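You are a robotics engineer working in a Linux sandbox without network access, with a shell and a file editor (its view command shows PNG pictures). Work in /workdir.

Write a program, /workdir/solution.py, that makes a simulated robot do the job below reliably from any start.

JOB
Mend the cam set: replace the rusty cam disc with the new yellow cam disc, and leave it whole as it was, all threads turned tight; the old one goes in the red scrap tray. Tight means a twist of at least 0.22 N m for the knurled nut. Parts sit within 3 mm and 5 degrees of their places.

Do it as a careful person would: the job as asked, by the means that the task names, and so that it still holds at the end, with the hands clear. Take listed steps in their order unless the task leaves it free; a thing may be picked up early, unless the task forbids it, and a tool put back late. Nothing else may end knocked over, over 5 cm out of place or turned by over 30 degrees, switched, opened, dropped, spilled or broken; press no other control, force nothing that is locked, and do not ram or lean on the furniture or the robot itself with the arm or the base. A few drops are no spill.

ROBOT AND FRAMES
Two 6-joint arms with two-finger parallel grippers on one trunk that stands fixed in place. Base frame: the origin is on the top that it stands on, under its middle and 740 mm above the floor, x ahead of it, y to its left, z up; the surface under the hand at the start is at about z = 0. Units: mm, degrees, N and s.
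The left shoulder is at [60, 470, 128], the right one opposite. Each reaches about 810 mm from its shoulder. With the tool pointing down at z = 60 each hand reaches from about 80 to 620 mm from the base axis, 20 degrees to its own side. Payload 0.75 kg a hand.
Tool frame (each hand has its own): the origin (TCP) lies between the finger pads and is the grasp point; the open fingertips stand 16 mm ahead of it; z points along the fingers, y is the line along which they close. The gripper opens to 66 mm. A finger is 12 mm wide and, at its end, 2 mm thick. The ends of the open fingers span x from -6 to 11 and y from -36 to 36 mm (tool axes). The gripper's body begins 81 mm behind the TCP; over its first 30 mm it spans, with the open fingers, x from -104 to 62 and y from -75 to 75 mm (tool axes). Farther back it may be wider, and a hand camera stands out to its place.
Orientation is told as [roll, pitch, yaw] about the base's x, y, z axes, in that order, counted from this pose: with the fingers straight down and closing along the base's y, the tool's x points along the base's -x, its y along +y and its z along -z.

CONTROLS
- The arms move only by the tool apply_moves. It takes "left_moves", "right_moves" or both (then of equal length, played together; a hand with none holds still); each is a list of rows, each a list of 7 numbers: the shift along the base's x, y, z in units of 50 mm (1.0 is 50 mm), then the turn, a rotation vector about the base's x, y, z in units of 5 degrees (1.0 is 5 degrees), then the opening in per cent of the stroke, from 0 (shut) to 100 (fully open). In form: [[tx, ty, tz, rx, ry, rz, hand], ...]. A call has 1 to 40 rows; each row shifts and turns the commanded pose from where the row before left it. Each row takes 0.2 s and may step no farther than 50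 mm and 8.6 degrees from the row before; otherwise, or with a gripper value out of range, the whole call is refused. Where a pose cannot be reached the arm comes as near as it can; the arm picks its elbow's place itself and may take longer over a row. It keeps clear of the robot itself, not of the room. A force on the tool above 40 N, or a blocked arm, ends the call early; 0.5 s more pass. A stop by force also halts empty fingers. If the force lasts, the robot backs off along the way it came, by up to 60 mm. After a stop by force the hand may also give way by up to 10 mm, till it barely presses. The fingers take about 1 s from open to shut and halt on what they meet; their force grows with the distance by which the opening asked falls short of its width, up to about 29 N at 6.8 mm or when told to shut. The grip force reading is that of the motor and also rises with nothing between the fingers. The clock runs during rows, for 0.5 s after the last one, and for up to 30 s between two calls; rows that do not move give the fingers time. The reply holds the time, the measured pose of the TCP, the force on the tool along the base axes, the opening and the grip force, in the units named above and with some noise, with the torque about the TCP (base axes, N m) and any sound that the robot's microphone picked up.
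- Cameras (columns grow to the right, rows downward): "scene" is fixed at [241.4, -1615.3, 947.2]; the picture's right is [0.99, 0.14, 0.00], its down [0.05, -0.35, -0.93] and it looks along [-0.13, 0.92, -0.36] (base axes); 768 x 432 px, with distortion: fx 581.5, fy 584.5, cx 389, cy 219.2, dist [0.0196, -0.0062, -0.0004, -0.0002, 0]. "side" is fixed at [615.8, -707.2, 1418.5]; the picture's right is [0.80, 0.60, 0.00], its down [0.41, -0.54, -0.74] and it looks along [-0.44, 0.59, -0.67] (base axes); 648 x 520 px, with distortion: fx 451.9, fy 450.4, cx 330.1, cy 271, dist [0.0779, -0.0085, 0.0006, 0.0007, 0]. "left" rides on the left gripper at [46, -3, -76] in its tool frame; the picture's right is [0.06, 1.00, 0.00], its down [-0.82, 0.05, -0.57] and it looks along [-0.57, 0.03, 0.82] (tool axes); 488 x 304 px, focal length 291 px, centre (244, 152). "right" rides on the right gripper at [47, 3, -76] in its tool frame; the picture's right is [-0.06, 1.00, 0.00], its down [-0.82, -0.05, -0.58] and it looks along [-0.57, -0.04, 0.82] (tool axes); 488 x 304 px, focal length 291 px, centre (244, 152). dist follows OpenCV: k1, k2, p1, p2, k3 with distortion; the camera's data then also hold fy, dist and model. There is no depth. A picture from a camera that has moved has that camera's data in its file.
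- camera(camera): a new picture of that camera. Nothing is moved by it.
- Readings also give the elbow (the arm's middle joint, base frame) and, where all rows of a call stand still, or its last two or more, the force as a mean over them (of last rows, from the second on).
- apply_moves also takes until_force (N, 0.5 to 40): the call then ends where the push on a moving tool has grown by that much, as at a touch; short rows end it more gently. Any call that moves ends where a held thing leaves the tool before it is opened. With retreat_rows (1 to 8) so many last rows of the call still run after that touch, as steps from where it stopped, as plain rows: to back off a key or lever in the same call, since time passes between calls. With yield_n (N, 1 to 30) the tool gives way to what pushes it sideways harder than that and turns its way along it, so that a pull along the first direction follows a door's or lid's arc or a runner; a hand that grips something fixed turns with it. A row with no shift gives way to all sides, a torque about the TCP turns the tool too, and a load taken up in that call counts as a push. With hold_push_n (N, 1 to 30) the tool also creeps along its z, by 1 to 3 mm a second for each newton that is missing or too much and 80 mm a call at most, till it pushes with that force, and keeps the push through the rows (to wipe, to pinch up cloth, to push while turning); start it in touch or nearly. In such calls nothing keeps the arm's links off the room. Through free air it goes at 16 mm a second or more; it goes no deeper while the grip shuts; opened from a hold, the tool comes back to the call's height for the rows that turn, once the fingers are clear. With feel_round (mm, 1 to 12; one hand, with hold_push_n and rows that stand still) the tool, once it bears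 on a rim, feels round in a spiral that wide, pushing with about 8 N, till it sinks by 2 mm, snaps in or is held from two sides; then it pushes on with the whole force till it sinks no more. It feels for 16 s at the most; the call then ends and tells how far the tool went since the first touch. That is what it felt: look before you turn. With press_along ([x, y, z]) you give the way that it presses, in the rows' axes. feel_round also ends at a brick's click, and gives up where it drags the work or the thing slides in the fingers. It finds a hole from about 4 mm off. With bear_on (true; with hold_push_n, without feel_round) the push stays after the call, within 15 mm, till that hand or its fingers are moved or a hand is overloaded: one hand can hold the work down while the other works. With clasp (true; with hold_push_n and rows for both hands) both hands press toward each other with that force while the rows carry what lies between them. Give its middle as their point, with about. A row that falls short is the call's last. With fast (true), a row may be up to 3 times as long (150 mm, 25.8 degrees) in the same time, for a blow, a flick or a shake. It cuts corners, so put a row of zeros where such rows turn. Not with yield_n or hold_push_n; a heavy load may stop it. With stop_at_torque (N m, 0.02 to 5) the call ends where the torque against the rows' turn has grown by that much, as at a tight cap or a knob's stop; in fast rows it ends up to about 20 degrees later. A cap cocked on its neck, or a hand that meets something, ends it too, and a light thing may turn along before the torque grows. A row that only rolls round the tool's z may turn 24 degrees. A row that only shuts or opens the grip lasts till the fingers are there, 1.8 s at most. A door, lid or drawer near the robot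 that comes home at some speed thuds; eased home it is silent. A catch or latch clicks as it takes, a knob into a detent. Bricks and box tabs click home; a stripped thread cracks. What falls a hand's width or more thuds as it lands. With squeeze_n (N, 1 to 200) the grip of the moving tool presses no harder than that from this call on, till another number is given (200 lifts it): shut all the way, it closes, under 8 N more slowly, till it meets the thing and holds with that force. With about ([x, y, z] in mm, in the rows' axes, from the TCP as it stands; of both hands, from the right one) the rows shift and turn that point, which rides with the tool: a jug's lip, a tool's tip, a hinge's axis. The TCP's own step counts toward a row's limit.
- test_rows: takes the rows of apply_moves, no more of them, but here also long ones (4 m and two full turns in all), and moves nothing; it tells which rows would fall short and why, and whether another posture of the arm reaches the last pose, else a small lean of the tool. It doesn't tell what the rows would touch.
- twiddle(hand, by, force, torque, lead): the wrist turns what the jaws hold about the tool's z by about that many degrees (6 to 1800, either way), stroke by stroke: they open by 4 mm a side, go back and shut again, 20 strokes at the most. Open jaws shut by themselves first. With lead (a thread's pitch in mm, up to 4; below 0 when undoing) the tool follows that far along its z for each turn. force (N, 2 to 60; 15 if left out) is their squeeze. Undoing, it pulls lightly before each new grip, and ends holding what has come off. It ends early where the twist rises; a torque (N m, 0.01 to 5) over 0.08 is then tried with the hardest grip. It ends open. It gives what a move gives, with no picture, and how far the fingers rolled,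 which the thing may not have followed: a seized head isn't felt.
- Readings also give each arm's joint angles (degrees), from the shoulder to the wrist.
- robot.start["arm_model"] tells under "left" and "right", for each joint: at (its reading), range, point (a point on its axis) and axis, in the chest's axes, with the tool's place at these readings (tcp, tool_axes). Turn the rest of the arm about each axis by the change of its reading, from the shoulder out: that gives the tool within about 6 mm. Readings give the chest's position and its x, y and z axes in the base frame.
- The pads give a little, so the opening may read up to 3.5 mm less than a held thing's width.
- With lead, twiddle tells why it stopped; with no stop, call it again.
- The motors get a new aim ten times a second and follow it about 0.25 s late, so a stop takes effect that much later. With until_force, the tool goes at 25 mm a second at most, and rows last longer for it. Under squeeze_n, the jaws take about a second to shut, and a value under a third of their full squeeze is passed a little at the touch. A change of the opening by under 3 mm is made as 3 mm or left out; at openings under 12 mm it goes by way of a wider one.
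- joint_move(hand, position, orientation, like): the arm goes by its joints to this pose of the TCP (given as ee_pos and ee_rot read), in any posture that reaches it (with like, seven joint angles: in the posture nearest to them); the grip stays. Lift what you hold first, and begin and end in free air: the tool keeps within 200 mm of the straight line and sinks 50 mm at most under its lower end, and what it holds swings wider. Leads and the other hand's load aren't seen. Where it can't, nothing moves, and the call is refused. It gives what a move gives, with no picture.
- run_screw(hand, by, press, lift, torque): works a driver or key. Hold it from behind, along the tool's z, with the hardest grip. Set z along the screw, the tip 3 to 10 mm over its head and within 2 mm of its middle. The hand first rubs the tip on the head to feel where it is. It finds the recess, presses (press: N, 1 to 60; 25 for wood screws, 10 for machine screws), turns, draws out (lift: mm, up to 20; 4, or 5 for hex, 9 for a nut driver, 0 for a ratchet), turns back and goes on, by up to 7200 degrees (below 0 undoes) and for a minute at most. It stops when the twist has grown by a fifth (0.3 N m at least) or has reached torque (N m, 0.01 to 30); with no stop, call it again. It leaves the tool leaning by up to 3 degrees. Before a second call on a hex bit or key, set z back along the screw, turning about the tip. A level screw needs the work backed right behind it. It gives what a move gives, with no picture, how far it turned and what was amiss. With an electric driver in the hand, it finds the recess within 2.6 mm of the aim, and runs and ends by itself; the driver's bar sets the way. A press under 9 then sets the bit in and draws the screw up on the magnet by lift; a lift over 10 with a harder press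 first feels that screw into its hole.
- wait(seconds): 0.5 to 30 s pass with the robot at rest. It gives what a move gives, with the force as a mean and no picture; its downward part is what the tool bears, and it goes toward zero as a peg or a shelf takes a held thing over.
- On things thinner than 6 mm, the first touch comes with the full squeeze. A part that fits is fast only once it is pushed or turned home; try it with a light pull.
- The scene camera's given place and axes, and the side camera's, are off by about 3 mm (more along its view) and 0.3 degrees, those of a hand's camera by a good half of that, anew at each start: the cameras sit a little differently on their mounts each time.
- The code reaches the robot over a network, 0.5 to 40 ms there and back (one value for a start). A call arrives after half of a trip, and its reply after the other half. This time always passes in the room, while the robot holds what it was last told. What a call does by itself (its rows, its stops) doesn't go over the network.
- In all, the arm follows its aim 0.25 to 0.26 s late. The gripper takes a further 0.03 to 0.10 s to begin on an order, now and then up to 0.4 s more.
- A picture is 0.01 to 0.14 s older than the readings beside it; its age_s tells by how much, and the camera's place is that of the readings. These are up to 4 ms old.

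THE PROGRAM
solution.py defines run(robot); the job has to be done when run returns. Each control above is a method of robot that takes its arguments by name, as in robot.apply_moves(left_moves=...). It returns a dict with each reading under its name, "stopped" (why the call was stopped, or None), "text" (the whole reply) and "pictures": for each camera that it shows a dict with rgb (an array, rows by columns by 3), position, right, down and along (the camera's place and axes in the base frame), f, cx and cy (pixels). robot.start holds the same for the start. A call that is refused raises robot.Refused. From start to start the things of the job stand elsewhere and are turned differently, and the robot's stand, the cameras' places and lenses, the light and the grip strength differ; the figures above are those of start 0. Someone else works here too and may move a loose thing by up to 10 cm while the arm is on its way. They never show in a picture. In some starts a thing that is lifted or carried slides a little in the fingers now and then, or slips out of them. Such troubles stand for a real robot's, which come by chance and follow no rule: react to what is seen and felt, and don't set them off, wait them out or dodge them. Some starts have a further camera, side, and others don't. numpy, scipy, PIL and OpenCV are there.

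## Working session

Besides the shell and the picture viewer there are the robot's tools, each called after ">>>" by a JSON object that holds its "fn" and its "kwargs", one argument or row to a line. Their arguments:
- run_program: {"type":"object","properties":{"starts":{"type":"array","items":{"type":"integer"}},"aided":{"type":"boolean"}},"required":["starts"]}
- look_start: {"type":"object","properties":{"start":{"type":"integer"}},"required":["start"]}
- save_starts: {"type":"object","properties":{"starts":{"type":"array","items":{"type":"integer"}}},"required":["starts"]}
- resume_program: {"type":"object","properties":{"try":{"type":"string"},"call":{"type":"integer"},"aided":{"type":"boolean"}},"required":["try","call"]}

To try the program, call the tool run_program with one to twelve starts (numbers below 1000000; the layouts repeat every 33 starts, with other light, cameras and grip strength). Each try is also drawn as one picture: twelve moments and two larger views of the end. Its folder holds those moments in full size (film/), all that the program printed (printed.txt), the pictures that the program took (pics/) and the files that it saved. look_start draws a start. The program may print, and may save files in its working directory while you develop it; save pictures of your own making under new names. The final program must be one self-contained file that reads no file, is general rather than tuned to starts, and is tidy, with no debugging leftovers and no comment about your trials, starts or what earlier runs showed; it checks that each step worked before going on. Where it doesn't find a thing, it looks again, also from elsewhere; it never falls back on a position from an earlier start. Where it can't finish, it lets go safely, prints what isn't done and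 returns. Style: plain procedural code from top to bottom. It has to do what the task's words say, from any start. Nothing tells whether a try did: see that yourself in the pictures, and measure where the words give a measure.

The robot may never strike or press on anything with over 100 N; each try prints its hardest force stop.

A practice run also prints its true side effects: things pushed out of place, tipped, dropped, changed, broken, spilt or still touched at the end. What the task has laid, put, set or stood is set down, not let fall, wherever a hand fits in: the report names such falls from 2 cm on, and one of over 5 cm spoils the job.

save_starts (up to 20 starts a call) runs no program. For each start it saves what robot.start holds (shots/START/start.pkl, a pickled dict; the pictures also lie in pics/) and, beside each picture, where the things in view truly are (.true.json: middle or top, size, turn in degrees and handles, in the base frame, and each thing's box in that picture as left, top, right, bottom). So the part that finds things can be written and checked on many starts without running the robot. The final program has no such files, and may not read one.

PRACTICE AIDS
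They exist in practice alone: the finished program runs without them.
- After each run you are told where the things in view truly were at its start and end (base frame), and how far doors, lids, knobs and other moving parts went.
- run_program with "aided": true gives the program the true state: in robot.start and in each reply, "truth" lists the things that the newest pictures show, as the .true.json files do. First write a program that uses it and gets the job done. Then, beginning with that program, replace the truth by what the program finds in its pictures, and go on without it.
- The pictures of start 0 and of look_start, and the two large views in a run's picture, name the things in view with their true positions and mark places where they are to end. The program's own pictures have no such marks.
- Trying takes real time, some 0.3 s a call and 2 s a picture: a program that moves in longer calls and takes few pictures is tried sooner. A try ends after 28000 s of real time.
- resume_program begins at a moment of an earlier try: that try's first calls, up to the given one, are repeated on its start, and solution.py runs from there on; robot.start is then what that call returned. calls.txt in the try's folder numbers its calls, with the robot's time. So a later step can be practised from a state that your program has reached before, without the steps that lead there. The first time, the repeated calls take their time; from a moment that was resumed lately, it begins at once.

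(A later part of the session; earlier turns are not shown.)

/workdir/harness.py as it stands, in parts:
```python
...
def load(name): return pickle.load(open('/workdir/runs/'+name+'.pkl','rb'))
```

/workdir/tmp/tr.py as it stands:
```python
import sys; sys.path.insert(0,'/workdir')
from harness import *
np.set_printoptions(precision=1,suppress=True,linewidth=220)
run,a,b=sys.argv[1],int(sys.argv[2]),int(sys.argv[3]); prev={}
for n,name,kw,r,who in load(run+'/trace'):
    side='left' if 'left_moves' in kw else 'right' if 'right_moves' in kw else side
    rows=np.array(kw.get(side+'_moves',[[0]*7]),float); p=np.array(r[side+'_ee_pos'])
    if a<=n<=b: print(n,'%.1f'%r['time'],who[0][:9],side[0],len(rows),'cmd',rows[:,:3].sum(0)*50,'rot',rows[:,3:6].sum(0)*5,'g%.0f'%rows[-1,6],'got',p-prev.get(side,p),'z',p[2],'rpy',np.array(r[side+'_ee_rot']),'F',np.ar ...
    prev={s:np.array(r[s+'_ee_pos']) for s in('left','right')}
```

```bash
cd /workdir && grep "learn_from right" runs/019_start12/log.txt | cut -c1-120; python tmp/tr.py 019_start8 194 206 | cut -c1-200; grep -n -B3 -A3 "held back\|left the tool;.*one$" runs/019_start27/log.txt runs/019_start14/log.txt | cut -d: -f2- | cut -c1-150; python - <<'E'
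import pickle
st=pickle.load(open('/workdir/shots/0/start.pkl','rb')); print(st['arm_model']['right']['range'])
E
```

```text
    learn_from right False n=27 links=0 e=[0. 0. 0. 0. 0. 0.]
    learn_from right False n=10 links=0 e=[0. 0. 0. 0. 0. 0.]
    learn_from right False n=16 links=0 e=[0. 0. 0. 0. 0. 0.]
    learn_from right False n=16 links=0 e=[0. 0. 0. 0. 0. 0.]
    learn_from right False n=34 links=0 e=[0. 0. 0. 0. 0. 0.]
    learn_from right True n=34 links=12 e=[ 0.   -0.15  0.17  1.66  2.37  1.24]
    learn_from right True n=34 links=14 e=[-0.    0.1   0.51  1.77  2.85  2.01]
    learn_from right True n=42 links=24 e=[ 0.    0.67 -0.47  2.29  3.55  1.48]
    learn_from right True n=36 links=28 e=[-0.    0.33 -0.28  2.    3.13  1.66]
194 260.9 follow r 6 cmd [-45.  -85.1 -67.7] rot [-20.8 -19.8   0.4] g100 got [-44.  -84.5 -68.8] z 57.2 rpy [ -2.1  -2.1 132.5] F [ 3.8  2.1 -0.5] op 63.7 0.1  LIM
196 261.9 settle r 2 cmd [-10.1   3.  -28.1] rot [-1.4  0.3 -0.3] g73 got [ -9.3   2.6 -26.3] z 30.9 rpy [ -1.5  -1.2 132.3] F [0.4 0.1 1.9] op 48.8 0.0  LIM
197 262.7 settle r 1 cmd [  1.4  -0.7 -12.9] rot [ 0.1  0.1 -0.5] g73 got [  0.2   0.2 -12.6] z 18.3 rpy [ -1.3  -1.1 132.3] F [-0.4  1.1  1.9] op 48.8 0.0  LIM
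198 264.0 set_finge r 1 cmd [0. 0. 0.] rot [0. 0. 0.] g0 got [ 0.  -0.4 -1.1] z 17.2 rpy [ -1.5  -1.1 132. ] F [-0.5  0.8  2.3] op 0.0 24.5  LIM
199 265.3 set_finge r 1 cmd [0. 0. 0.] rot [0. 0. 0.] g67 got [-6.3 -6.6 -0.3] z 16.9 rpy [  0.3  -0.8 132.2] F [-7.8 -9.1 16.9] op 42.1 0.0  LIM
200 266.8 recover r 1 cmd [0. 0. 0.] rot [0. 0. 0.] g0 got [2.  1.7 0. ] z 16.9 rpy [ -0.4  -0.8 132.3] F [-5.5 -6.7 10.8] op 43.0 0.1  
201 268.2 rise r 4 cmd [-3.2 -0.8 57.8] rot [ 0.4 -0.1  0.5] g67 got [-0.4 -0.4 52.9] z 69.8 rpy [ -0.7  -1.  132.3] F [ 1.2  0.8 -3.3] op 44.2 0.0  LIM
202 269.2 follow r 2 cmd [ 14.7  -6.8 -21.5] rot [-0.2 -0.2  9.5] g100 got [ 16.   -1.7 -15.1] z 54.7 rpy [ -1.6  -1.1 141.7] F [0.7 1.  0.9] op 66.0 0.0  LIM
204 270.8 follow r 5 cmd [ 35.3 -34.  165.7] rot [ 1.4 -1.1 -8.6] g100 got [ 34.3 -34.6 156.9] z 211.6 rpy [ -2.2  -1.2 133.3] F [-0.5  0.6 -2.6] op 66.0 0.0  LIM
206 273.6 follow r 11 cmd [ -62.9  -16.1 -147.2] rot [-2.1 -3.6 74.9] g100 got [ -61.   -16.8 -139.2] z 72.4 rpy [  -2.2    2.  -152.6] F [1.1 1.5 0. ] op 66.0 0.1  LIM
runs/019_start27/log.txt-58-== 8 take off the rusty cam disc call 158 t=222.5
runs/019_start27/log.txt-59-    shut_on True w=51.7 op=50.2 d=[-0.37 -0.63  0.91]
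 the held thing left the tool; the commanded pose is now the measured one'] 
61:rusty cam disc: stopped in row 7 (left hand): the held thing left the tool; the commanded pose is now the measured one
runs/019_start27/log.txt-62-    shut_on False w=51.7 op=-1.0 d=[-1.23 -0.83 -2.27]
runs/019_start27/log.txt-63-    shut_on True w=51.7 op=50.2 d=[-0.7   0.76 -1.2 ]
runs/019_start27/log.txt-64-    feel_down f=5 h=-0.9 xy=[-0.15  2.6 ]
--
runs/019_start27/log.txt-68-    match_shape #19 yellow 0.82 [476.  64.   8.] yaw 105
runs/019_start27/log.txt-69-    spot_part #20 yellow r29 d=[-1.31  0.15 -0.02] yaw=109.5 tilt=0.0 q=0.92
runs/019_start27/log.txt-70-    spot_part #21 yellow r14 d=[-0.1   0.13 -0.02] yaw=-0.4 tilt=0.0 q=0.99
71:yellow cam disc: the hand is held back
runs/019_start27/log.txt-72-    spot_part #22 yellow r14 d=[ 0.23  0.4  -0.01] yaw=-0.2 tilt=0.0 q=0.99
runs/019_start27/log.txt-73-    shut_on True w=51.7 op=50.2 d=[-0.61  0.12  0.1 ]
runs/019_start27/log.txt-74-    spot_part #23 yellow r10 d=[ 0.22  0.48 -0.55] yaw=-0.4 tilt=0.3 q=1.00
--
 [11.3, 69.4]'] 
 [11.3, 69.4]'] 
 [11.3, 69.4]'] 
516:rusty cam disc: the hand is held back
 [11.3, 69.4]'] 
 [11.3, 69.4]'] 
 [11.3, 69.4]'] 
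--
runs/019_start14/log.txt-532-    shut_on True w=51.7 op=50.2 d=[-1.17  1.23 -0.95]
 [11.3, 69.4]'] 
 [11.3, 69.4]', 'stopped in row 6 (left hand): the held thing left the tool; the commanded pose is now the measured one'] 
535:rusty cam disc: stopped in row 6 (left hand): the held thing left the tool; the commanded pose is now the measured one
 [11.3, 69.4]'] 
 [11.3, 69.4]'] 
 [11.3, 69.4]'] 
--
 [11.3, 69.4]'] 
 [11.3, 69.4]'] 
 [11.3, 69.4]'] 
558:rusty cam disc: the hand is held back
 [11.3, 69.4]'] 
 [11.3, 69.4]'] 
 [11.3, 69.4]'] 
[[-175.0, 175.0], [-104.0, 70.0], [0.0, 0.0], [2.0, 178.0], [-175.0, 175.0], [-105.0, 126.0], [-175.0, 175.0]]
```

```bash
cd /workdir && grep -m2 "11.3, 69.4" runs/019_start14/log.txt | cut -c1-300; grep -v "11.3, 69.4\]'\] *$" runs/019_start14/log.txt | sed -n '/== 15/,$p' | cut -c1-150 | grep -v learn_from; python - <<'E'
import sys; sys.path.insert(0,'/workdir')
from harness import *
T=load('019_start14/trace'); print(T[300][3]['text'])
E
```

```text
   [1 t=2.5 apply_moves] ['head pan, tilt: [11.3, 69.4]'] 
   [2 t=4.3 apply_moves] ['head pan, tilt: [11.3, 69.4]'] 
== 15 screw on the nut call 322 t=387.3
    spot_part #36 nut r14 d=[-0.33  0.09  0.  ] yaw=0.0 tilt=0.0 q=0.88
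    shut_on True w=34.2 op=32.6 d=[ 1.2   0.03 -0.61]
    spot_part #37 nut r10 d=[-1.13 -0.22  0.63] yaw=0.0 tilt=0.4 q=0.69
    feel_down f=5 h=7.5 xy=[-0.31  1.3 ]
knurled nut: it does not sit on the thread
    spot_part #38 nut r10 d=[-0.22  0.04 -0.28] yaw=-0.0 tilt=0.3 q=0.70
    feel_down f=5 h=0.1 xy=[-0.71 -0.54]
    turn_about_shaft 155->-65 now -64 stop=False twist=0.08 op=32.6 undone=5.20 z=126.2
    turn_about_shaft 155->-65 now -64 stop=False twist=0.10 op=32.6 undone=4.59 z=125.7
    turn_about_shaft 155->-65 now -65 stop=False twist=0.09 op=32.8 undone=3.98 z=123.5
    turn_about_shaft 155->-65 now -64 stop=False twist=0.09 op=32.6 undone=3.37 z=124.7
    turn_about_shaft 155->-65 now -64 stop=False twist=0.11 op=32.6 undone=2.77 z=122.3
    turn_about_shaft 155->-65 now -65 stop=False twist=0.14 op=33.0 undone=2.16 z=123.3
    turn_about_shaft 155->-65 now -64 stop=False twist=0.09 op=33.1 undone=1.55 z=121.5
    turn_about_shaft 155->-65 now -64 stop=False twist=0.06 op=33.0 undone=0.94 z=120.9
    turn_about_shaft 155->-65 now 9 stop=True twist=-0.33 op=32.6 undone=0.33 z=118.6
    nut_height #39 115.81
== 16 tighten the nut call 403 t=493.1
    turn_about_shaft 155->152 now 153 stop=False twist=0.33 op=33.0 undone=1.20 z=120.0
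    turn_about_shaft 152->149 now 149 stop=False twist=0.26 op=33.0 undone=1.20 z=120.0
    turn_about_shaft 149->146 now 147 stop=False twist=0.28 op=32.6 undone=1.20 z=120.0
    turn_about_shaft 146->143 now 144 stop=False twist=0.40 op=32.6 undone=1.20 z=120.1
    turn_about_shaft 143->140 now 141 stop=False twist=0.47 op=32.6 undone=1.20 z=120.1
== 17 put the rusty disc in the tray call 415 t=507.2
    find_tray [ 80. 235.] 96 0.93
    spot_part #45 rusty r14 d=[9.58 4.97 0.01] yaw=0.1 tilt=0.0 q=0.99
rusty cam disc: the hand is held back
    find_tray [ 80. 235.] 96 0.91
    spot_part #47 rusty r14 d=[ 0.33 -0.03  0.02] yaw=-0.3 tilt=0.0 q=0.94
    shut_on True w=51.7 op=50.2 d=[-1.17  1.23 -0.95]
   [448 t=558.8 apply_moves] ['head pan, tilt: [11.3, 69.4]', 'stopped in row 6 (left hand): the held thing left the tool; the commanded pose is now t
rusty cam disc: stopped in row 6 (left hand): the held thing left the tool; the commanded pose is now the measured one
    find_tray [ 80. 230.] 96 0.91
    match_shape #49 rusty 0.81 [262.64 -61.25   8.  ] yaw 120
    spot_part #50 rusty r29 d=[0.9  0.47 0.02] yaw=-8.8 tilt=0.0 q=0.87
    spot_part #51 rusty r14 d=[9.85 3.29 0.01] yaw=0.3 tilt=0.0 q=0.98
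rusty cam disc: the hand is held back
    find_tray [ 80. 230.] 96 0.90
    spot_part #53 rusty r14 d=[ 0.27 -0.09  0.01] yaw=-0.2 tilt=0.0 q=0.95
    shut_on True w=51.7 op=50.1 d=[-0.24 -0.36  1.46]
    feel_down f=5 h=0.3 xy=[-1.39  0.57]
    find_tray [ 85. 235.] 96 0.85
    match_shape #54 rusty 0.60 [ 78.5  229.25  12.  ] yaw 180
== 18 take the hands away call 491 t=618.1
time: 404.1
left_ee_pos: [319.3, 141.8, 311.2]
left_ee_rot: [-1.4, 1.2, -1.8]
left_contact_force: [-0.7, 1.2, -0.7]
left_moment: [-0.05, 0.02, -0.03]
left_opening: 65.9
left_grip_force: 0.0
left_joint angles: [50.8, 15.6, 0.0, 52.9, 2.0, 111.2, 49.7]
left_elbow: [147.0, 362.7, 401.1]
right_ee_pos: [100.6, -27.3, 134.9]
right_ee_rot: [-1.8, -0.9, 154.9]
right_contact_force: [0.8, 1.1, -2.3]
right_moment: [0.06, -0.01, 0.02]
right_opening: 32.6
right_grip_force: 33.2
right_joint angles: [84.7, 16.9, 0.0, 85.3, 0.2, 75.8, -70.3]
right_elbow: [73.0, -326.0, 397.9]
right joints allow a turn about the tool's z of: [240.0, -100.0]
chest position: [-0.2, -0.1, 128.1]
chest axes: [[1.0, 0.0, 0.0], [0.0, 1.0, 0.0], [0.0, 0.0, 1.0]]
head pan, tilt: [11.3, 69.4]
```

```bash
cd /workdir && python - <<'E'
import sys; sys.path.insert(0,'/workdir')
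from harness import *
for run in ('019_start27','019_start14','019_start12'):
    T=load(run+'/trace'); print(run,[t[0] for t in T if t[1]=='wait'])
E
python tmp/tr.py 019_start27 186 205 | cut -c1-190
```

```text
019_start27 [167, 207]
019_start14 [341, 432, 449, 471]
019_start12 [103, 127, 195, 231, 232, 233, 234, 235, 236, 237]
186 252.2 settle l 1 cmd [ 1.5 -2.7  5.3] rot [-0.7 -0.4 -0.1] g97 got [-0.4  0.2  0. ] z 65.2 rpy [ 0.9  1.7 86.8] F [ 0.5 -1.8 -2.1] op 64.1 0.0  LIM
187 253.0 settle l 1 cmd [ 0.8 -1.1  3. ] rot [-0.4 -0.3  0.1] g97 got [ 0.4 -0.8  0.8] z 66.0 rpy [ 0.9  1.8 86.6] F [ 0.   0.  -3.6] op 64.1 0.0  LIM
188 253.7 settle l 1 cmd [-1.9  2.6 -1.5] rot [0.3 0.1 0.2] g97 got [ 0.2 -0.6  3.6] z 69.6 rpy [ 0.6  2.3 86.6] F [ 3.6 -5.5 -0.5] op 64.1 0.1  LIM
189 254.4 settle l 1 cmd [-0.2  0.6 -7.5] rot [0.9 0.5 0.2] g97 got [-0.9  1.5 -3.1] z 66.5 rpy [ 0.7  2.1 86.6] F [ 2.5 -5.2 -0.4] op 64.1 0.2  LIM
190 255.9 set_finge l 1 cmd [0. 0. 0.] rot [0. 0. 0.] g0 got [0.3 0.1 0. ] z 66.5 rpy [ 0.6  2.1 86.6] F [ 1.5 -1.6 -0.6] op 50.2 33.4  LIM
191 257.9 rise l 7 cmd [-2.   0.3 86.1] rot [-1.  -0.5 -0.7] g0 got [-1.5  1.1 74.5] z 141.0 rpy [ 1.   1.8 86.2] F [ 0.1 -1.2 -4.4] op 50.2 33.1  LIM
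192 260.6 follow l 9 cmd [-204.3   50.7 -111.1] rot [  1.5   0.7 -10.2] g0 got [-202.7   51.6  -91. ] z 50.0 rpy [ 0.5  2.3 75.9] F [0.1 0.6 0.7] op 50.2 32.9  LIM
193 262.9 feel_down l 8 cmd [  0.5   1.4 -41.7] rot [1.4 0.1 0.4] g0 got [  0.4   0.2 -32. ] z 18.0 rpy [ 0.9  0.9 76. ] F [-0.7  0.9  0.1] op 50.2 32.7 S LIM
194 263.9 set_finge l 1 cmd [0. 0. 0.] rot [0. 0. 0.] g97 got [-0.2  0.6 -0.6] z 17.4 rpy [ 1.   0.9 76.1] F [ 0.  -2.8  0.6] op 63.2 0.1  LIM
195 264.8 rise l 2 cmd [-0.  -3.  31.3] rot [-0.8 -0.1 -0.3] g97 got [-0.3  1.3 24.4] z 41.8 rpy [ 1.2  0.4 75.9] F [ 1.1 -0.1 -3.5] op 63.2 0.0  LIM
196 265.8 park l 2 cmd [ -5.9 -18.3  10. ] rot [-0.6  0.2  0. ] g97 got [ -3.2 -19.8  19. ] z 60.8 rpy [ 0.7  1.8 76. ] F [ 0.5  4.6 -0.2] op 63.2 0.0  LIM
198 270.4 follow l 19 cmd [300.7 -18.5 155.8] rot [ -1.   -6.9 -91.2] g97 got [299.4 -19.9 148.7] z 209.5 rpy [ -1.9   1.1 -15.3] F [-7.3  7.7 -4.8] op 63.2 0.1  LIM
200 272.2 follow l 5 cmd [  45.9  -17.2 -143.2] rot [ -4.3 -15.4   1.5] g97 got [  45.9  -14.  -155.5] z 54.0 rpy [ -2.  -14.  -14.3] F [ 6.9 -7.4 -0.6] op 63.2 0.1  LIM
202 274.6 follow l 7 cmd [13.6 14.5 -3.5] rot [  8.9  10.5 -45.1] g100 got [7.8 8.5 7.6] z 61.6 rpy [ -2.1  -2.4 -59.7] F [-7.   5.5 -0.7] op 66.1 0.1  LIM
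204 275.8 settle l 3 cmd [  3.6 -15.1 -25.9] rot [ 0.8 -0.3 -1.5] g100 got [  7.9 -12.  -25.1] z 36.5 rpy [ -1.7  -1.7 -60.5] F [-8.4  8.7  0.6] op 66.1 0.0  LIM
205 276.5 settle l 1 cmd [3.2 5.3 0.2] rot [-0.1 -0.4  0.4] g100 got [ 0.3 -0.1 -0.2] z 36.3 rpy [ -1.6  -1.7 -60.9] F [-5.9  5.6 -0.4] op 66.1 0.1  LIM
```

```bash
cd /workdir && wc -l *.py && cat core.py
```

```text
  239 core.py
   54 dev.py
  246 handle.py
   23 harness.py
  384 job.py
  170 motion.py
  192 parts.py
   78 room.py
    3 solution.py
   24 spk.py
  108 survey.py
    8 sv.py
   55 xp.py
 1584 total
import cv2
import numpy as np
from scipy.optimize import least_squares, minimize
from scipy.sparse.csgraph import dijkstra
from scipy.spatial import cKDTree
from scipy.spatial.transform import Rotation

# ---------------------------------------------------------------- arm geometry
UPPER_ARM, ELBOW_BEND, FOREARM, HAND = 305.94, 11.31, 300.0, 199.7
TOOL_DOWN = np.diag([-1.0, 1.0, -1.0])
LINK_TO_TOOL = np.array([[0.0, 0.0, 1.0], [0.0, 1.0, 0.0], [-1.0, 0.0, 0.0]])
UP = np.array([0.0, 0.0, 1.0])
# Spread of the unknown errors: joint zeros, sag, camera shift and turn, base tilt and height, link lengths.
ERROR_SPREAD = np.array([0.5, 1, 1, 3, 3, 3] + [0.3, 0.3, 0.5, 0.5] + [2, 2, 2, 0.25, 0.25, 0.25] + [0.4, 0.4, 1.0] + [0.6, 0.6])


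def turn(axis, degrees):
    """Rotation matrices about one axis, for one angle or an array of them."""
    c, s = np.cos(np.radians(degrees)), np.sin(np.radians(degrees))
    i, j = (axis + 1) % 3, (axis + 2) % 3
    m = np.zeros(np.shape(degrees) + (3, 3))
    m[..., axis, axis] = 1
    m[..., i, i] = m[..., j, j] = c
    m[..., j, i], m[..., i, j] = s, -s
    return m


def from_rotvec(degrees):
    return Rotation.from_rotvec(degrees, degrees=True).as_matrix()


def to_rotvec(matrix):
    return Rotation.from_matrix(matrix).as_rotvec(degrees=True)


def wrap(degrees):
    return (degrees + 180.0) % 360.0 - 180.0


def tool_axes(yaw, lean=0.0):
    """Fingers down and closing level; a positive lean turns the hand's camera toward the vertical."""
    return turn(2, yaw) @ turn(1, lean) @ TOOL_DOWN


def chain(shoulder, q, stretch=(0.0, 0.0)):
    """Elbow, wrist, tool point and tool axes at the joint angles q (last index: the six joints)."""
    q = np.asarray(q, float)
    swing = turn(2, q[..., 0])
    elbow = shoulder + (swing @ turn(1, q[..., 1] + ELBOW_BEND))[..., 2] * (UPPER_ARM + stretch[0])
    fore = swing @ turn(1, q[..., 1] + q[..., 2] - 90)
    wrist = elbow + fore[..., 0] * (FOREARM + stretch[1])
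    axes = fore @ turn(0, q[..., 3]) @ turn(1, q[..., 4]) @ turn(0, q[..., 5]) @ LINK_TO_TOOL
    return elbow, wrist, wrist + axes[..., 2] * HAND, axes


def joints(shoulder, point, axes):
    """Joint angles with the elbow up; a pose out of reach gives the stretched arm."""
    w = point - axes[..., 2] * HAND - shoulder
    d = np.linalg.norm(w, axis=-1)
    swing = np.degrees(np.arctan2(w[..., 1], w[..., 0]))
    inner = np.arccos(np.clip((UPPER_ARM ** 2 + d ** 2 - FOREARM ** 2) / (2 * UPPER_ARM * d), -1, 1))
    lift = np.degrees(np.arctan2(np.hypot(w[..., 0], w[..., 1]), w[..., 2]) - inner) - ELBOW_BEND
    fold = np.arccos(np.clip((UPPER_ARM ** 2 + FOREARM ** 2 - d ** 2) / (2 * UPPER_ARM * FOREARM), -1, 1))
    bend = 180 - np.degrees(fold) + ELBOW_BEND
    m = np.swapaxes(turn(2, swing) @ turn(1, lift + bend - 90), -1, -2) @ axes @ LINK_TO_TOOL.T
    wrist = [np.arctan2(m[..., 1, 0], -m[..., 2, 0]), np.arccos(np.clip(m[..., 0, 0], -1, 1)), np.arctan2(m[..., 0, 1], m[..., 0, 2])]
    return np.stack([swing, lift, bend, *np.degrees(wrist)], axis=-1)


def true_tool(arm, q, errors=None):
    """Where the tool really is when the motors read q."""
    e = arm["errors"] if errors is None else errors
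    q = np.asarray(q, float)
    elbow, wrist, point, axes = chain(arm["shoulder"], q)
    swing = turn(2, q[..., 0])
    fore = swing @ turn(1, q[..., 1] + q[..., 2] - 90)
    load = wrist + 80 * axes[..., 2]
    pivots = [(arm["shoulder"], swing[..., 1], 300), (elbow, swing[..., 1], 300), (wrist, fore[..., 0], 80),
              (wrist, (fore @ turn(0, q[..., 3]))[..., 1], 80)]
    real = q + e[:6]
    for k, (pivot, axis, lever) in enumerate(pivots):
        real[..., k + 1] += e[6 + k] * np.sum(np.cross(UP, load - pivot) * axis, axis=-1) / lever
    _, _, point, axes = chain(np.zeros(3), real, e[19:21])
    tilt = turn(0, e[16]) @ turn(1, e[17])
    return arm["shoulder"] + e[18] * UP + point @ tilt.T, tilt @ axes


def true_camera(arm, q, errors=None):
    e = arm["errors"] if errors is None else errors
    point, axes = true_tool(arm, q, e)
    return point + axes @ (arm["mount"][0] + e[10:13]), axes @ from_rotvec(e[13:16]) @ arm["mount"][1]


def motor_pose(arm, point, axes):
    """The pose that the motors have to read for the tool to be truly at the given one."""
    p, r = np.array(point, float), np.array(axes, float)
    for _ in range(4):
        tp, tr = true_tool(arm, joints(arm["shoulder"], p, r))
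        p, r = p + point - tp, axes @ np.swapaxes(tr, -1, -2) @ r
    return p, r


# ---------------------------------------------------------------- cameras
def make_view(picture):
    u, _, vt = np.linalg.svd(np.array([picture["right"], picture["down"], picture["along"]], float).T)
    return {"rgb": np.asarray(picture["rgb"]), "at": np.array(picture["position"], float), "axes": u @ vt,
            "focal": np.array([picture["f"], picture.get("fy", picture["f"])], float),
            "centre": np.array([picture["cx"], picture["cy"]], float), "dist": picture.get("dist")}


def project(view, points):
    """Pixels of points in the base frame; points behind the camera land far outside the picture."""
    c = (np.asarray(points, float) - view["at"]) @ view["axes"]
    xy = np.where(c[..., 2:] > 5, c[..., :2] / np.maximum(c[..., 2:], 5), 50.0)
    if view["dist"] is not None:
        k1, k2, p1, p2, k3 = view["dist"]
        x, y = xy[..., 0], xy[..., 1]
        r2 = np.minimum(x * x + y * y, 2.0)
        gain = 1 + r2 * (k1 + r2 * (k2 + r2 * k3))
        xy = np.stack([x * gain + 2 * p1 * x * y + p2 * (r2 + 2 * x * x), y * gain + p1 * (r2 + 2 * y * y) + 2 * p2 * x * y], axis=-1)
    return xy * view["focal"] + view["centre"]


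def on_plane(view, pixels, z=0.0):
    """Where the rays through pixels of a hand's camera meet the level plane at height z."""
    xy = (np.asarray(pixels, float) - view["centre"]) / view["focal"]
    rays = np.concatenate([xy, np.ones(xy.shape[:-1] + (1,))], axis=-1) @ view["axes"].T
    return view["at"] + rays * ((z - view["at"][2]) / np.minimum(rays[..., 2:], -0.02))


def table_mask(rgb):
    r, g, b = cv2.split(cv2.GaussianBlur(rgb.astype(np.float32), (0, 0), 1.2) + 2)
    return (g + b > 2.36 * r) & (np.abs(np.log(b / g)) < 0.22) & (g > 45)


# ---------------------------------------------------------------- calibration from the specks on the table
def find_specks(rgb):
    table = cv2.morphologyEx(table_mask(rgb).astype(np.uint8), cv2.MORPH_OPEN, np.ones((5, 5), np.uint8))
    _, labels, stats, _ = cv2.connectedComponentsWithStats(1 - table)
    table[stats[labels, cv2.CC_STAT_AREA] < 150] = 1
    inside = cv2.erode(table, np.ones((13, 13), np.uint8), borderValue=0) > 0
    if not inside.any():
        return np.zeros((0, 2))
    light = np.log(rgb[..., 1].astype(np.float32) + rgb[..., 2] + 10)
    dark = cv2.GaussianBlur(light, (0, 0), 4.0) - cv2.GaussianBlur(light, (0, 0), 1.4)
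    peaks = inside & (dark == cv2.dilate(dark, np.ones((9, 9), np.uint8))) & (dark > 6.5 * np.median(np.abs(dark[inside])))
    dv, du = np.mgrid[-5:6, -5:6]
    specks = []
    for v, u in zip(*np.nonzero(peaks)):
        d = dark[v - 5:v + 6, u - 5:u + 6]
        uu, vv = d[5, 7] + d[5, 3] - 2 * d[5, 5], d[7, 5] + d[3, 5] - 2 * d[5, 5]
        uv = (d[7, 7] + d[3, 3] - d[7, 3] - d[3, 7]) / 4
        if uu * vv - uv * uv > 0.17 * (uu + vv) ** 2:
            w = np.maximum(d - 0.35 * d[5, 5], 0)
            specks.append((u + np.sum(w * du) / w.sum(), v + np.sum(w * dv) / w.sum()))
    return np.array(specks).reshape(-1, 2)


def match_specks(view, specks, marks):
    """The number of the known mark behind each speck (-1: none), allowing for an error in the view's pose."""
    best = np.full(len(specks), -1)
    ground = on_plane(view, specks)
    pairs = np.array([(i, j) for i, near in enumerate(cKDTree(marks).query_ball_point(ground, 50)) for j in near])
    if len(pairs) < 6:
        return best
    shifts = marks[pairs[:, 1]] - ground[pairs[:, 0]]
    gaps = np.linalg.norm(shifts[:, None] - shifts[None], axis=-1)

    def seen(x, points):
        return project(dict(view, at=view["at"] + x[:3], axes=from_rotvec(x[3:]) @ view["axes"]), points)

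    for k in np.argsort(-np.exp(-gaps ** 2 / 18).sum(axis=1))[:12]:
        (i, j), x = pairs[gaps[k] < 4].T, np.zeros(6)
        for gate in (6, 4, 2.5, 1.5):
            if len(i) >= 3:
                x = least_squares(lambda x: np.r_[(seen(x, marks[j]) - specks[i]).ravel() / 0.7, x / [5, 5, 5, 2, 2, 2]],
                                  x, loss="soft_l1", max_nfev=8).x
                gap, j = cKDTree(seen(x, marks)).query(specks)
                i, j = np.nonzero(gap < gate)[0], j[gap < gate]
        if len(i) > np.sum(best >= 0):
            best[:] = -1
            best[i] = j
        if len(i) > max(10, 0.4 * len(specks)):
            break
    return best


def speck_misfit(arm, errors):
    """The marks that all sightings give under these errors, and each sighting's miss in pixels."""
    shot, mark, xy = arm["sight_shot"], arm["sight_mark"], arm["sight_ray"]
    at, axes = true_camera(arm, np.array(arm["shots"]), errors)
    at, axes = at[shot], axes[shot]
    rays = axes[:, :, 0] * xy[:, :1] + axes[:, :, 1] * xy[:, 1:] + axes[:, :, 2]
    depth = -at[:, 2] / rays[:, 2]
    ground = at + rays * depth[:, None]
    weight = depth ** -3.0
    marks = np.stack([np.bincount(mark, weight * ground[:, k]) for k in range(3)], axis=1) / np.bincount(mark, weight)[:, None]
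    c = np.einsum("ni,nij->nj", marks[mark] - at, axes)
    return marks, (c[:, :2] / c[:, 2:] - xy) * arm["focal"]


def learn_from(arm, view):
    """Adds a picture's specks to the arm's map of the table and refits the arm's errors. Tells if it knew enough of them."""
    specks = find_specks(view["rgb"])
    specks = specks[np.linalg.norm(on_plane(view, specks) - view["at"], axis=1) < 600]
    if len(specks) < 8:
        return False
    marks = speck_misfit(arm, arm["errors"])[0] if arm["shots"] else np.zeros((0, 3))
    numbers = match_specks(view, specks, marks) if arm["shots"] else np.full(len(specks), -1)
    linked = np.sum(numbers >= 0) >= 8
    new = (numbers < 0) | ~linked
    numbers[new] = len(marks) + np.arange(new.sum())
    arm["sight_shot"] = np.r_[arm["sight_shot"], np.full(len(specks), len(arm["shots"]))]
    arm["sight_mark"] = np.r_[arm["sight_mark"], numbers]
    arm["sight_ray"] = np.vstack([arm["sight_ray"], (specks - view["centre"]) / view["focal"]])
    arm["shots"].append(view["q"])

    def misfit(errors, soft):
        miss = speck_misfit(arm, errors)[1] / 0.6
        miss /= (1 + np.sum(miss ** 2, axis=1, keepdims=True) / soft ** 2) ** 0.25
        return np.r_[miss.ravel(), errors / ERROR_SPREAD]

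    for soft in (10, 1):
        arm["errors"] = least_squares(misfit, arm["errors"], args=(soft,), x_scale=ERROR_SPREAD, max_nfev=6).x
    return bool(linked)


def place_view(arm, view):
    """Gives a picture of the arm's camera its true pose, by what is known of the arm's errors now."""
    view["at"], view["axes"] = true_camera(arm, view["q"])
    view["tool"] = true_tool(arm, view["q"])
    return view


def look(robot, arm):
    view = make_view(robot.camera(camera=arm["side"])["pictures"][arm["side"]])
    axes = view["axes"] @ arm["mount"][1].T
    view["q"] = joints(arm["shoulder"], view["at"] - axes @ arm["mount"][0], axes)
    return place_view(arm, view)
```

```bash
cd /workdir && cat parts.py
```

```text
from core import *

# ---------------------------------------------------------------- the parts
# Edge of each top face as (angle, radius) corners, edge and flat of the bore there, thickness.
LOBE = [(-94, 22.4), (-25, 35.5), (25, 35.5), (94, 22.4)]
SHAPES = {
    "nut": {"outline": [(0, 16.6)], "bore": 6.2, "flat": None, "thick": 14},
    "collar": {"outline": [(0, 18.9)], "bore": 10.4, "flat": None, "thick": 8},
    "spacer": {"outline": [(0, 15.7)], "bore": 10.4, "flat": None, "thick": 10},
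    "red": {"outline": [(-1.5, 20.4), (45, 20.4), (336, 33.4), (344, 33.4)], "bore": 11.4, "flat": 9.05, "thick": 8},
    "green": {"outline": [(a + b, r) for b in (0, 180) for a, r in ((-20, 32.4), (20, 32.4), (68, 21.4), (112, 21.4))],
              "bore": 11.4, "flat": 9.05, "thick": 8},
    "yellow": {"outline": LOBE, "bore": 11.4, "flat": 9.05, "thick": 8},
    "rusty": {"outline": LOBE, "bore": 10.4, "flat": 8.2, "thick": 8},
}
# The pile from the top down, each part with the height of its seat; and the heights of the shaft's shoulder and tip.
PILE = [("knurled nut", "nut", 100), ("thrust collar", "collar", 92), ("red cam disc", "red", 84), ("upper spacer", "spacer", 74),
        ("green cam disc", "green", 66), ("lower spacer", "spacer", 56), ("rusty cam disc", "rusty", 48)]
SHOULDER, THREAD_TOP, PITCH = 98.0, 111.0, 1.5
BLUR = 0.15
MIRROR = np.diag([1.0, -1.0, 1.0])


def radius_of(kind):
    return max(r for _, r in SHAPES[kind]["outline"]) + 0.5


def rims(kind, step=5):
    """The outer and the inner edge of a part's top face, in the part's own axes."""
    shape, angles = SHAPES[kind], np.arange(0, 360, step)
    rays = turn(2, angles)[..., 0]
    outer = np.interp(angles, *np.transpose(shape["outline"]), period=360)
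    inner = np.minimum(shape["bore"], (shape["flat"] or 99) / np.maximum(-rays[:, 1], 0.01))
    return rays * outer[:, None], rays * inner[:, None]


def edge_points(kind):
    """Points along both edges of the top face, and the directions that lead off the face there."""
    points, normals = [], []
    for rim, side in zip(rims(kind, 0.5), (1, -1)):
        along = np.roll(rim, -1, 0) - np.roll(rim, 1, 0)
        lengths = np.linalg.norm(along, axis=1)
        k = np.unique((np.cumsum(lengths) / 3.6).astype(int), return_index=True)[1]
        points.append(rim[k])
        normals.append(side * np.cross(along[k], UP) / lengths[k, None])
    return np.vstack(points), np.vstack(normals)


def colours_at(view, points):
    """The picture's colours at points in the base frame (two leading indices); NaN outside the picture."""
    if "smooth" not in view:
        view["smooth"] = cv2.GaussianBlur(view["rgb"].astype(np.float32), (0, 0), 0.7)
    uv = project(view, points).astype(np.float32)
    return cv2.remap(view["smooth"], uv[..., 0], uv[..., 1], cv2.INTER_LINEAR, borderValue=(np.nan,) * 3)


def likeness(kind, rgb):
    """From -1 to 1: how well each colour suits a thing of this kind."""
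    r, g, b = np.moveaxis(np.log(rgb + 8.0), -1, 0)
    warm, cool, light = r - g, g - b, (r + g + b) / 3
    margins = {
        "yellow": [(cool - 0.3) / 0.2, (0.5 - warm) / 0.15, (warm + 0.1) / 0.1],
        "spacer": [(cool - 0.2) / 0.2, (0.6 - warm) / 0.15, (warm + 0.1) / 0.1],
        "rusty": [(warm - 0.12) / 0.15, (0.85 - warm) / 0.15, (cool - 0.1) / 0.15],
        "red": [(warm - 0.25) / 0.2, (0.25 + 0.1 * warm - cool) / 0.12],
        "green": [(cool - 0.17) / 0.12, (-warm - 0.25) / 0.15],
        "blue": [(-cool - 0.25) / 0.15, (-warm - 0.15) / 0.15],
        "collar": [(warm + 0.22) / 0.12, (0.25 - warm) / 0.1, (0.25 - np.abs(cool)) / 0.1, (4.6 - light) / 0.3],
        "nut": [(warm + 0.22) / 0.12, (0.25 - warm) / 0.1, (0.25 - np.abs(cool)) / 0.1, (light - 4.3) / 0.3],
    }[kind]
    return np.nan_to_num(np.clip(np.min(margins, axis=0), -1, 1))


def match_shape(views, kind, centre, axes, reach, yaws, others=()):
    """The best score, top centre and axes of a part that lies within reach of the centre, in the plane of the axes.
    The places of other parts are left out."""
    res, size = (0.75 if reach < 30 else 1.5), radius_of(kind) + 4.5
    n, m = int((reach + size) / res), int(size / res)
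    grid = np.stack([*np.meshgrid(np.arange(-n, n + 1), np.arange(-n, n + 1)), np.zeros((2 * n + 1,) * 2)], axis=-1) * res
    points = centre + grid @ axes.T
    suits = np.mean([likeness(kind, colours_at(view, points)) for view in views], axis=0).astype(np.float32)
    for other in others:
        suits[np.linalg.norm((points - other)[..., :2], axis=-1) < 17] = -1
    best = (-1.0, centre, axes)
    for yaw in yaws:
        face = np.zeros((2 * m + 1,) * 2, np.uint8)
        cv2.fillPoly(face, [np.round(((rim @ turn(2, yaw).T)[:, :2] / res + m) * 16).astype(np.int32) for rim in rims(kind)], 1, shift=4)
        around = (cv2.distanceTransform(1 - face, cv2.DIST_L2, 3) < 4.5 / res) & (face == 0)
        scores = cv2.matchTemplate(suits, (face / face.sum() - around / around.sum()).astype(np.float32) / 2, cv2.TM_CCORR)
        _, score, _, (u, v) = cv2.minMaxLoc(scores)
        if score > best[0]:
            best = (score, centre + axes @ grid[v + m, u + m], axes @ turn(2, yaw))
    return best


def find_edges(view, kind, centre, axes, span):
    """Model points and normals, the pixels where the face's colour ends near each, and the edge's normal in the picture.
    Points behind the view's covers (level discs, as centre and radius) are left out."""
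    def tones(rgb):
        root = np.sqrt(np.maximum(rgb, 0) + 4)
        return 2.2 * root - 1.2 * root.mean(axis=-1, keepdims=True)

    points, normals = edge_points(kind)
    outer, inner = rims(kind)
    face = colours_at(view, centre + np.array([inner + t * (outer - inner) for t in (0.3, 0.55, 0.8)]) @ axes.T)
    suits = likeness(kind, face)
    face = tones(np.median(np.nan_to_num(face[suits >= min(np.percentile(suits, 85), 0.1)]), axis=0))
    if kind in ("collar", "spacer"):
        # Their sides look like their tops, so the top's edge shows only where no side is in view.
        hidden = np.sum((normals @ axes.T) * (view["at"] - centre - points @ axes.T), axis=1) < 8
        points, normals = points[hidden], normals[hidden]
    for top, radius in view.get("covers", []):
        rays = view["at"] - centre - points @ axes.T
        free = np.linalg.norm(view["at"] - rays * (view["at"][2] - top[2]) / rays[:, 2:] - top, axis=1) > radius + span
        points, normals = points[free], normals[free]
    steps = np.linspace(-span - 0.6, span + 0.6, 41)
    lines = centre + (points[:, None] + steps[:, None] * normals[:, None]) @ axes.T
    apart = np.linalg.norm(tones(colours_at(view, lines)) - face, axis=-1)
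    gain, before = np.nan_to_num(apart[:, 4:] - apart[:, :-4]), np.nan_to_num(apart[:, :-4], nan=99)
    alike = 1.2 + 0.12 * np.linalg.norm(face)
    k, rows = np.argmax(gain / (1 + (before / alike) ** 2), axis=1), np.arange(len(points))
    for _ in range(6):
        k = k + (gain[rows, np.minimum(k + 1, 36)] > gain[rows, k])
    good = (k > 0) & (k < 36) & (gain[rows, k] > 0.14 * span) & (before[rows, np.maximum(k - 6, 0)] < 2.5 * alike)
    pixels = project(view, lines[rows, k + 2])
    along = project(view, lines[rows, k + 2] + np.cross(UP, normals) @ axes.T) - pixels
    across = along[:, ::-1] * [1, -1] / np.maximum(np.linalg.norm(along, axis=1, keepdims=True), 1e-6)
    return points[good], normals[good], pixels[good], across[good], len(points)


def fit_part(views, kind, centre, axes, spread, frame=np.eye(3)):
    """Refines a part's top centre and axes from its edges, which blur may all shift alike. The spread (mm and degrees,
    in the frame's axes) tells how far each may be off. Also gives the share of the edge that lies where the model has it."""
    def pose(x):
        return centre + frame @ x[:3], from_rotvec(frame @ x[3:6]) @ axes

    def misses(x):
        c, r = pose(x)
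        return np.concatenate([np.sum((project(view, c + (points + x[6] * normals) @ r.T) - pixels) * across, axis=1)
                               for view, (points, normals, pixels, across, _) in zip(views, found)])

    x, prior = np.zeros(7), np.r_[spread, BLUR] ** -2.0
    for span, soft in ((2.8, 5.0), (2.2, 2.5), (1.8, 1.2), (1.5, 0.8)):
        found = [find_edges(view, kind, *pose(x), span) for view in views]
        for _ in range(3):
            miss = misses(x)
            slope = np.stack([(misses(x + 0.01 * step) - miss) / 0.01 for step in np.eye(7)], axis=1)
            weight = 1 / (1 + (miss / soft) ** 2)
            x = x - np.linalg.solve(slope.T @ (slope * weight[:, None]) + np.diag(prior), slope.T @ (weight * miss) + prior * x)
    return *pose(x), np.sum(np.abs(misses(x)) < 1.3) / max(sum(edges[4] for edges in found), 1)


def yaw_of(axes):
    return np.degrees(np.arctan2(axes[..., 1, 0], axes[..., 0, 0]))


def spot_part(view, kind, centre, axes, reach, swivel, spread, frame=np.eye(3), others=()):
    """A part's top centre, axes and edge share, sought within reach (mm) and swivel (degrees) of a guess, or None.
    The axes of a disc that lies face down are mirrored."""
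    keyed, found = SHAPES[kind]["flat"] is not None, []
    for side in ([np.eye(3), MIRROR] if keyed and swivel >= 180 else [np.eye(3)]):
        score, c, r = match_shape([view], kind, centre, axes @ side, reach, np.arange(-swivel, swivel + 1, 6) if keyed else [0], others)
        if score > 0.45:
            for half in ([0, 180] if kind == "green" and swivel >= 180 else [0]):
                found.append(fit_part([view], kind, c, r @ turn(2, half), [*spread[:5], spread[5] if keyed else 0.01], frame))
        if kind in ("green", "rusty"):
            break
    found = [f for f in found if f[2] > 0.4]
    return max(found, key=lambda f: f[2]) if found else None


def holds_for(kind, leans):
    """Ways to grip a part: its top centre and axes in the tool's frame, the width between the fingers, and a cost."""
    shape, holds = SHAPES[kind], []
    outer = rims(kind, 2)[0]
    depth = shape["thick"] - {"nut": 3.5, "spacer": 2.8, "collar": 2.4}.get(kind, 1.8)
    tip = np.array([2.5 if shape["flat"] else 0.5, 0.0, 16.0])
    for angle in range(0, 360, 10):
        x, y, _ = (outer @ turn(2, angle)).T
        one, other, width = np.mean(x[y > y.max() - 0.25]), np.mean(x[y < y.min() + 0.25]), np.ptp(y) + 1
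        if width < 60.5 and abs(one - other) < 5.5:
            for lean in leans:
                between = turn(2, angle) @ [(one + other) / 2, (y.max() + y.min()) / 2, 5 * np.sin(np.radians(-lean)) - depth]
                axes = tool_axes(angle, lean).T
                holds.append({"centre": tip - axes @ between, "axes": axes, "width": width, "cost": 2.5 * width - 1.5 * lean})
    return {key: np.array([hold[key] for hold in holds]) for key in holds[0]}


def tool_for(hold, centre, axes):
    """The tool's pose when the part in this hold (or in each of several) has its top centre and axes there."""
    tool = axes @ np.swapaxes(hold["axes"], -1, -2)
    return centre - (tool @ hold["centre"][..., None])[..., 0], tool
```

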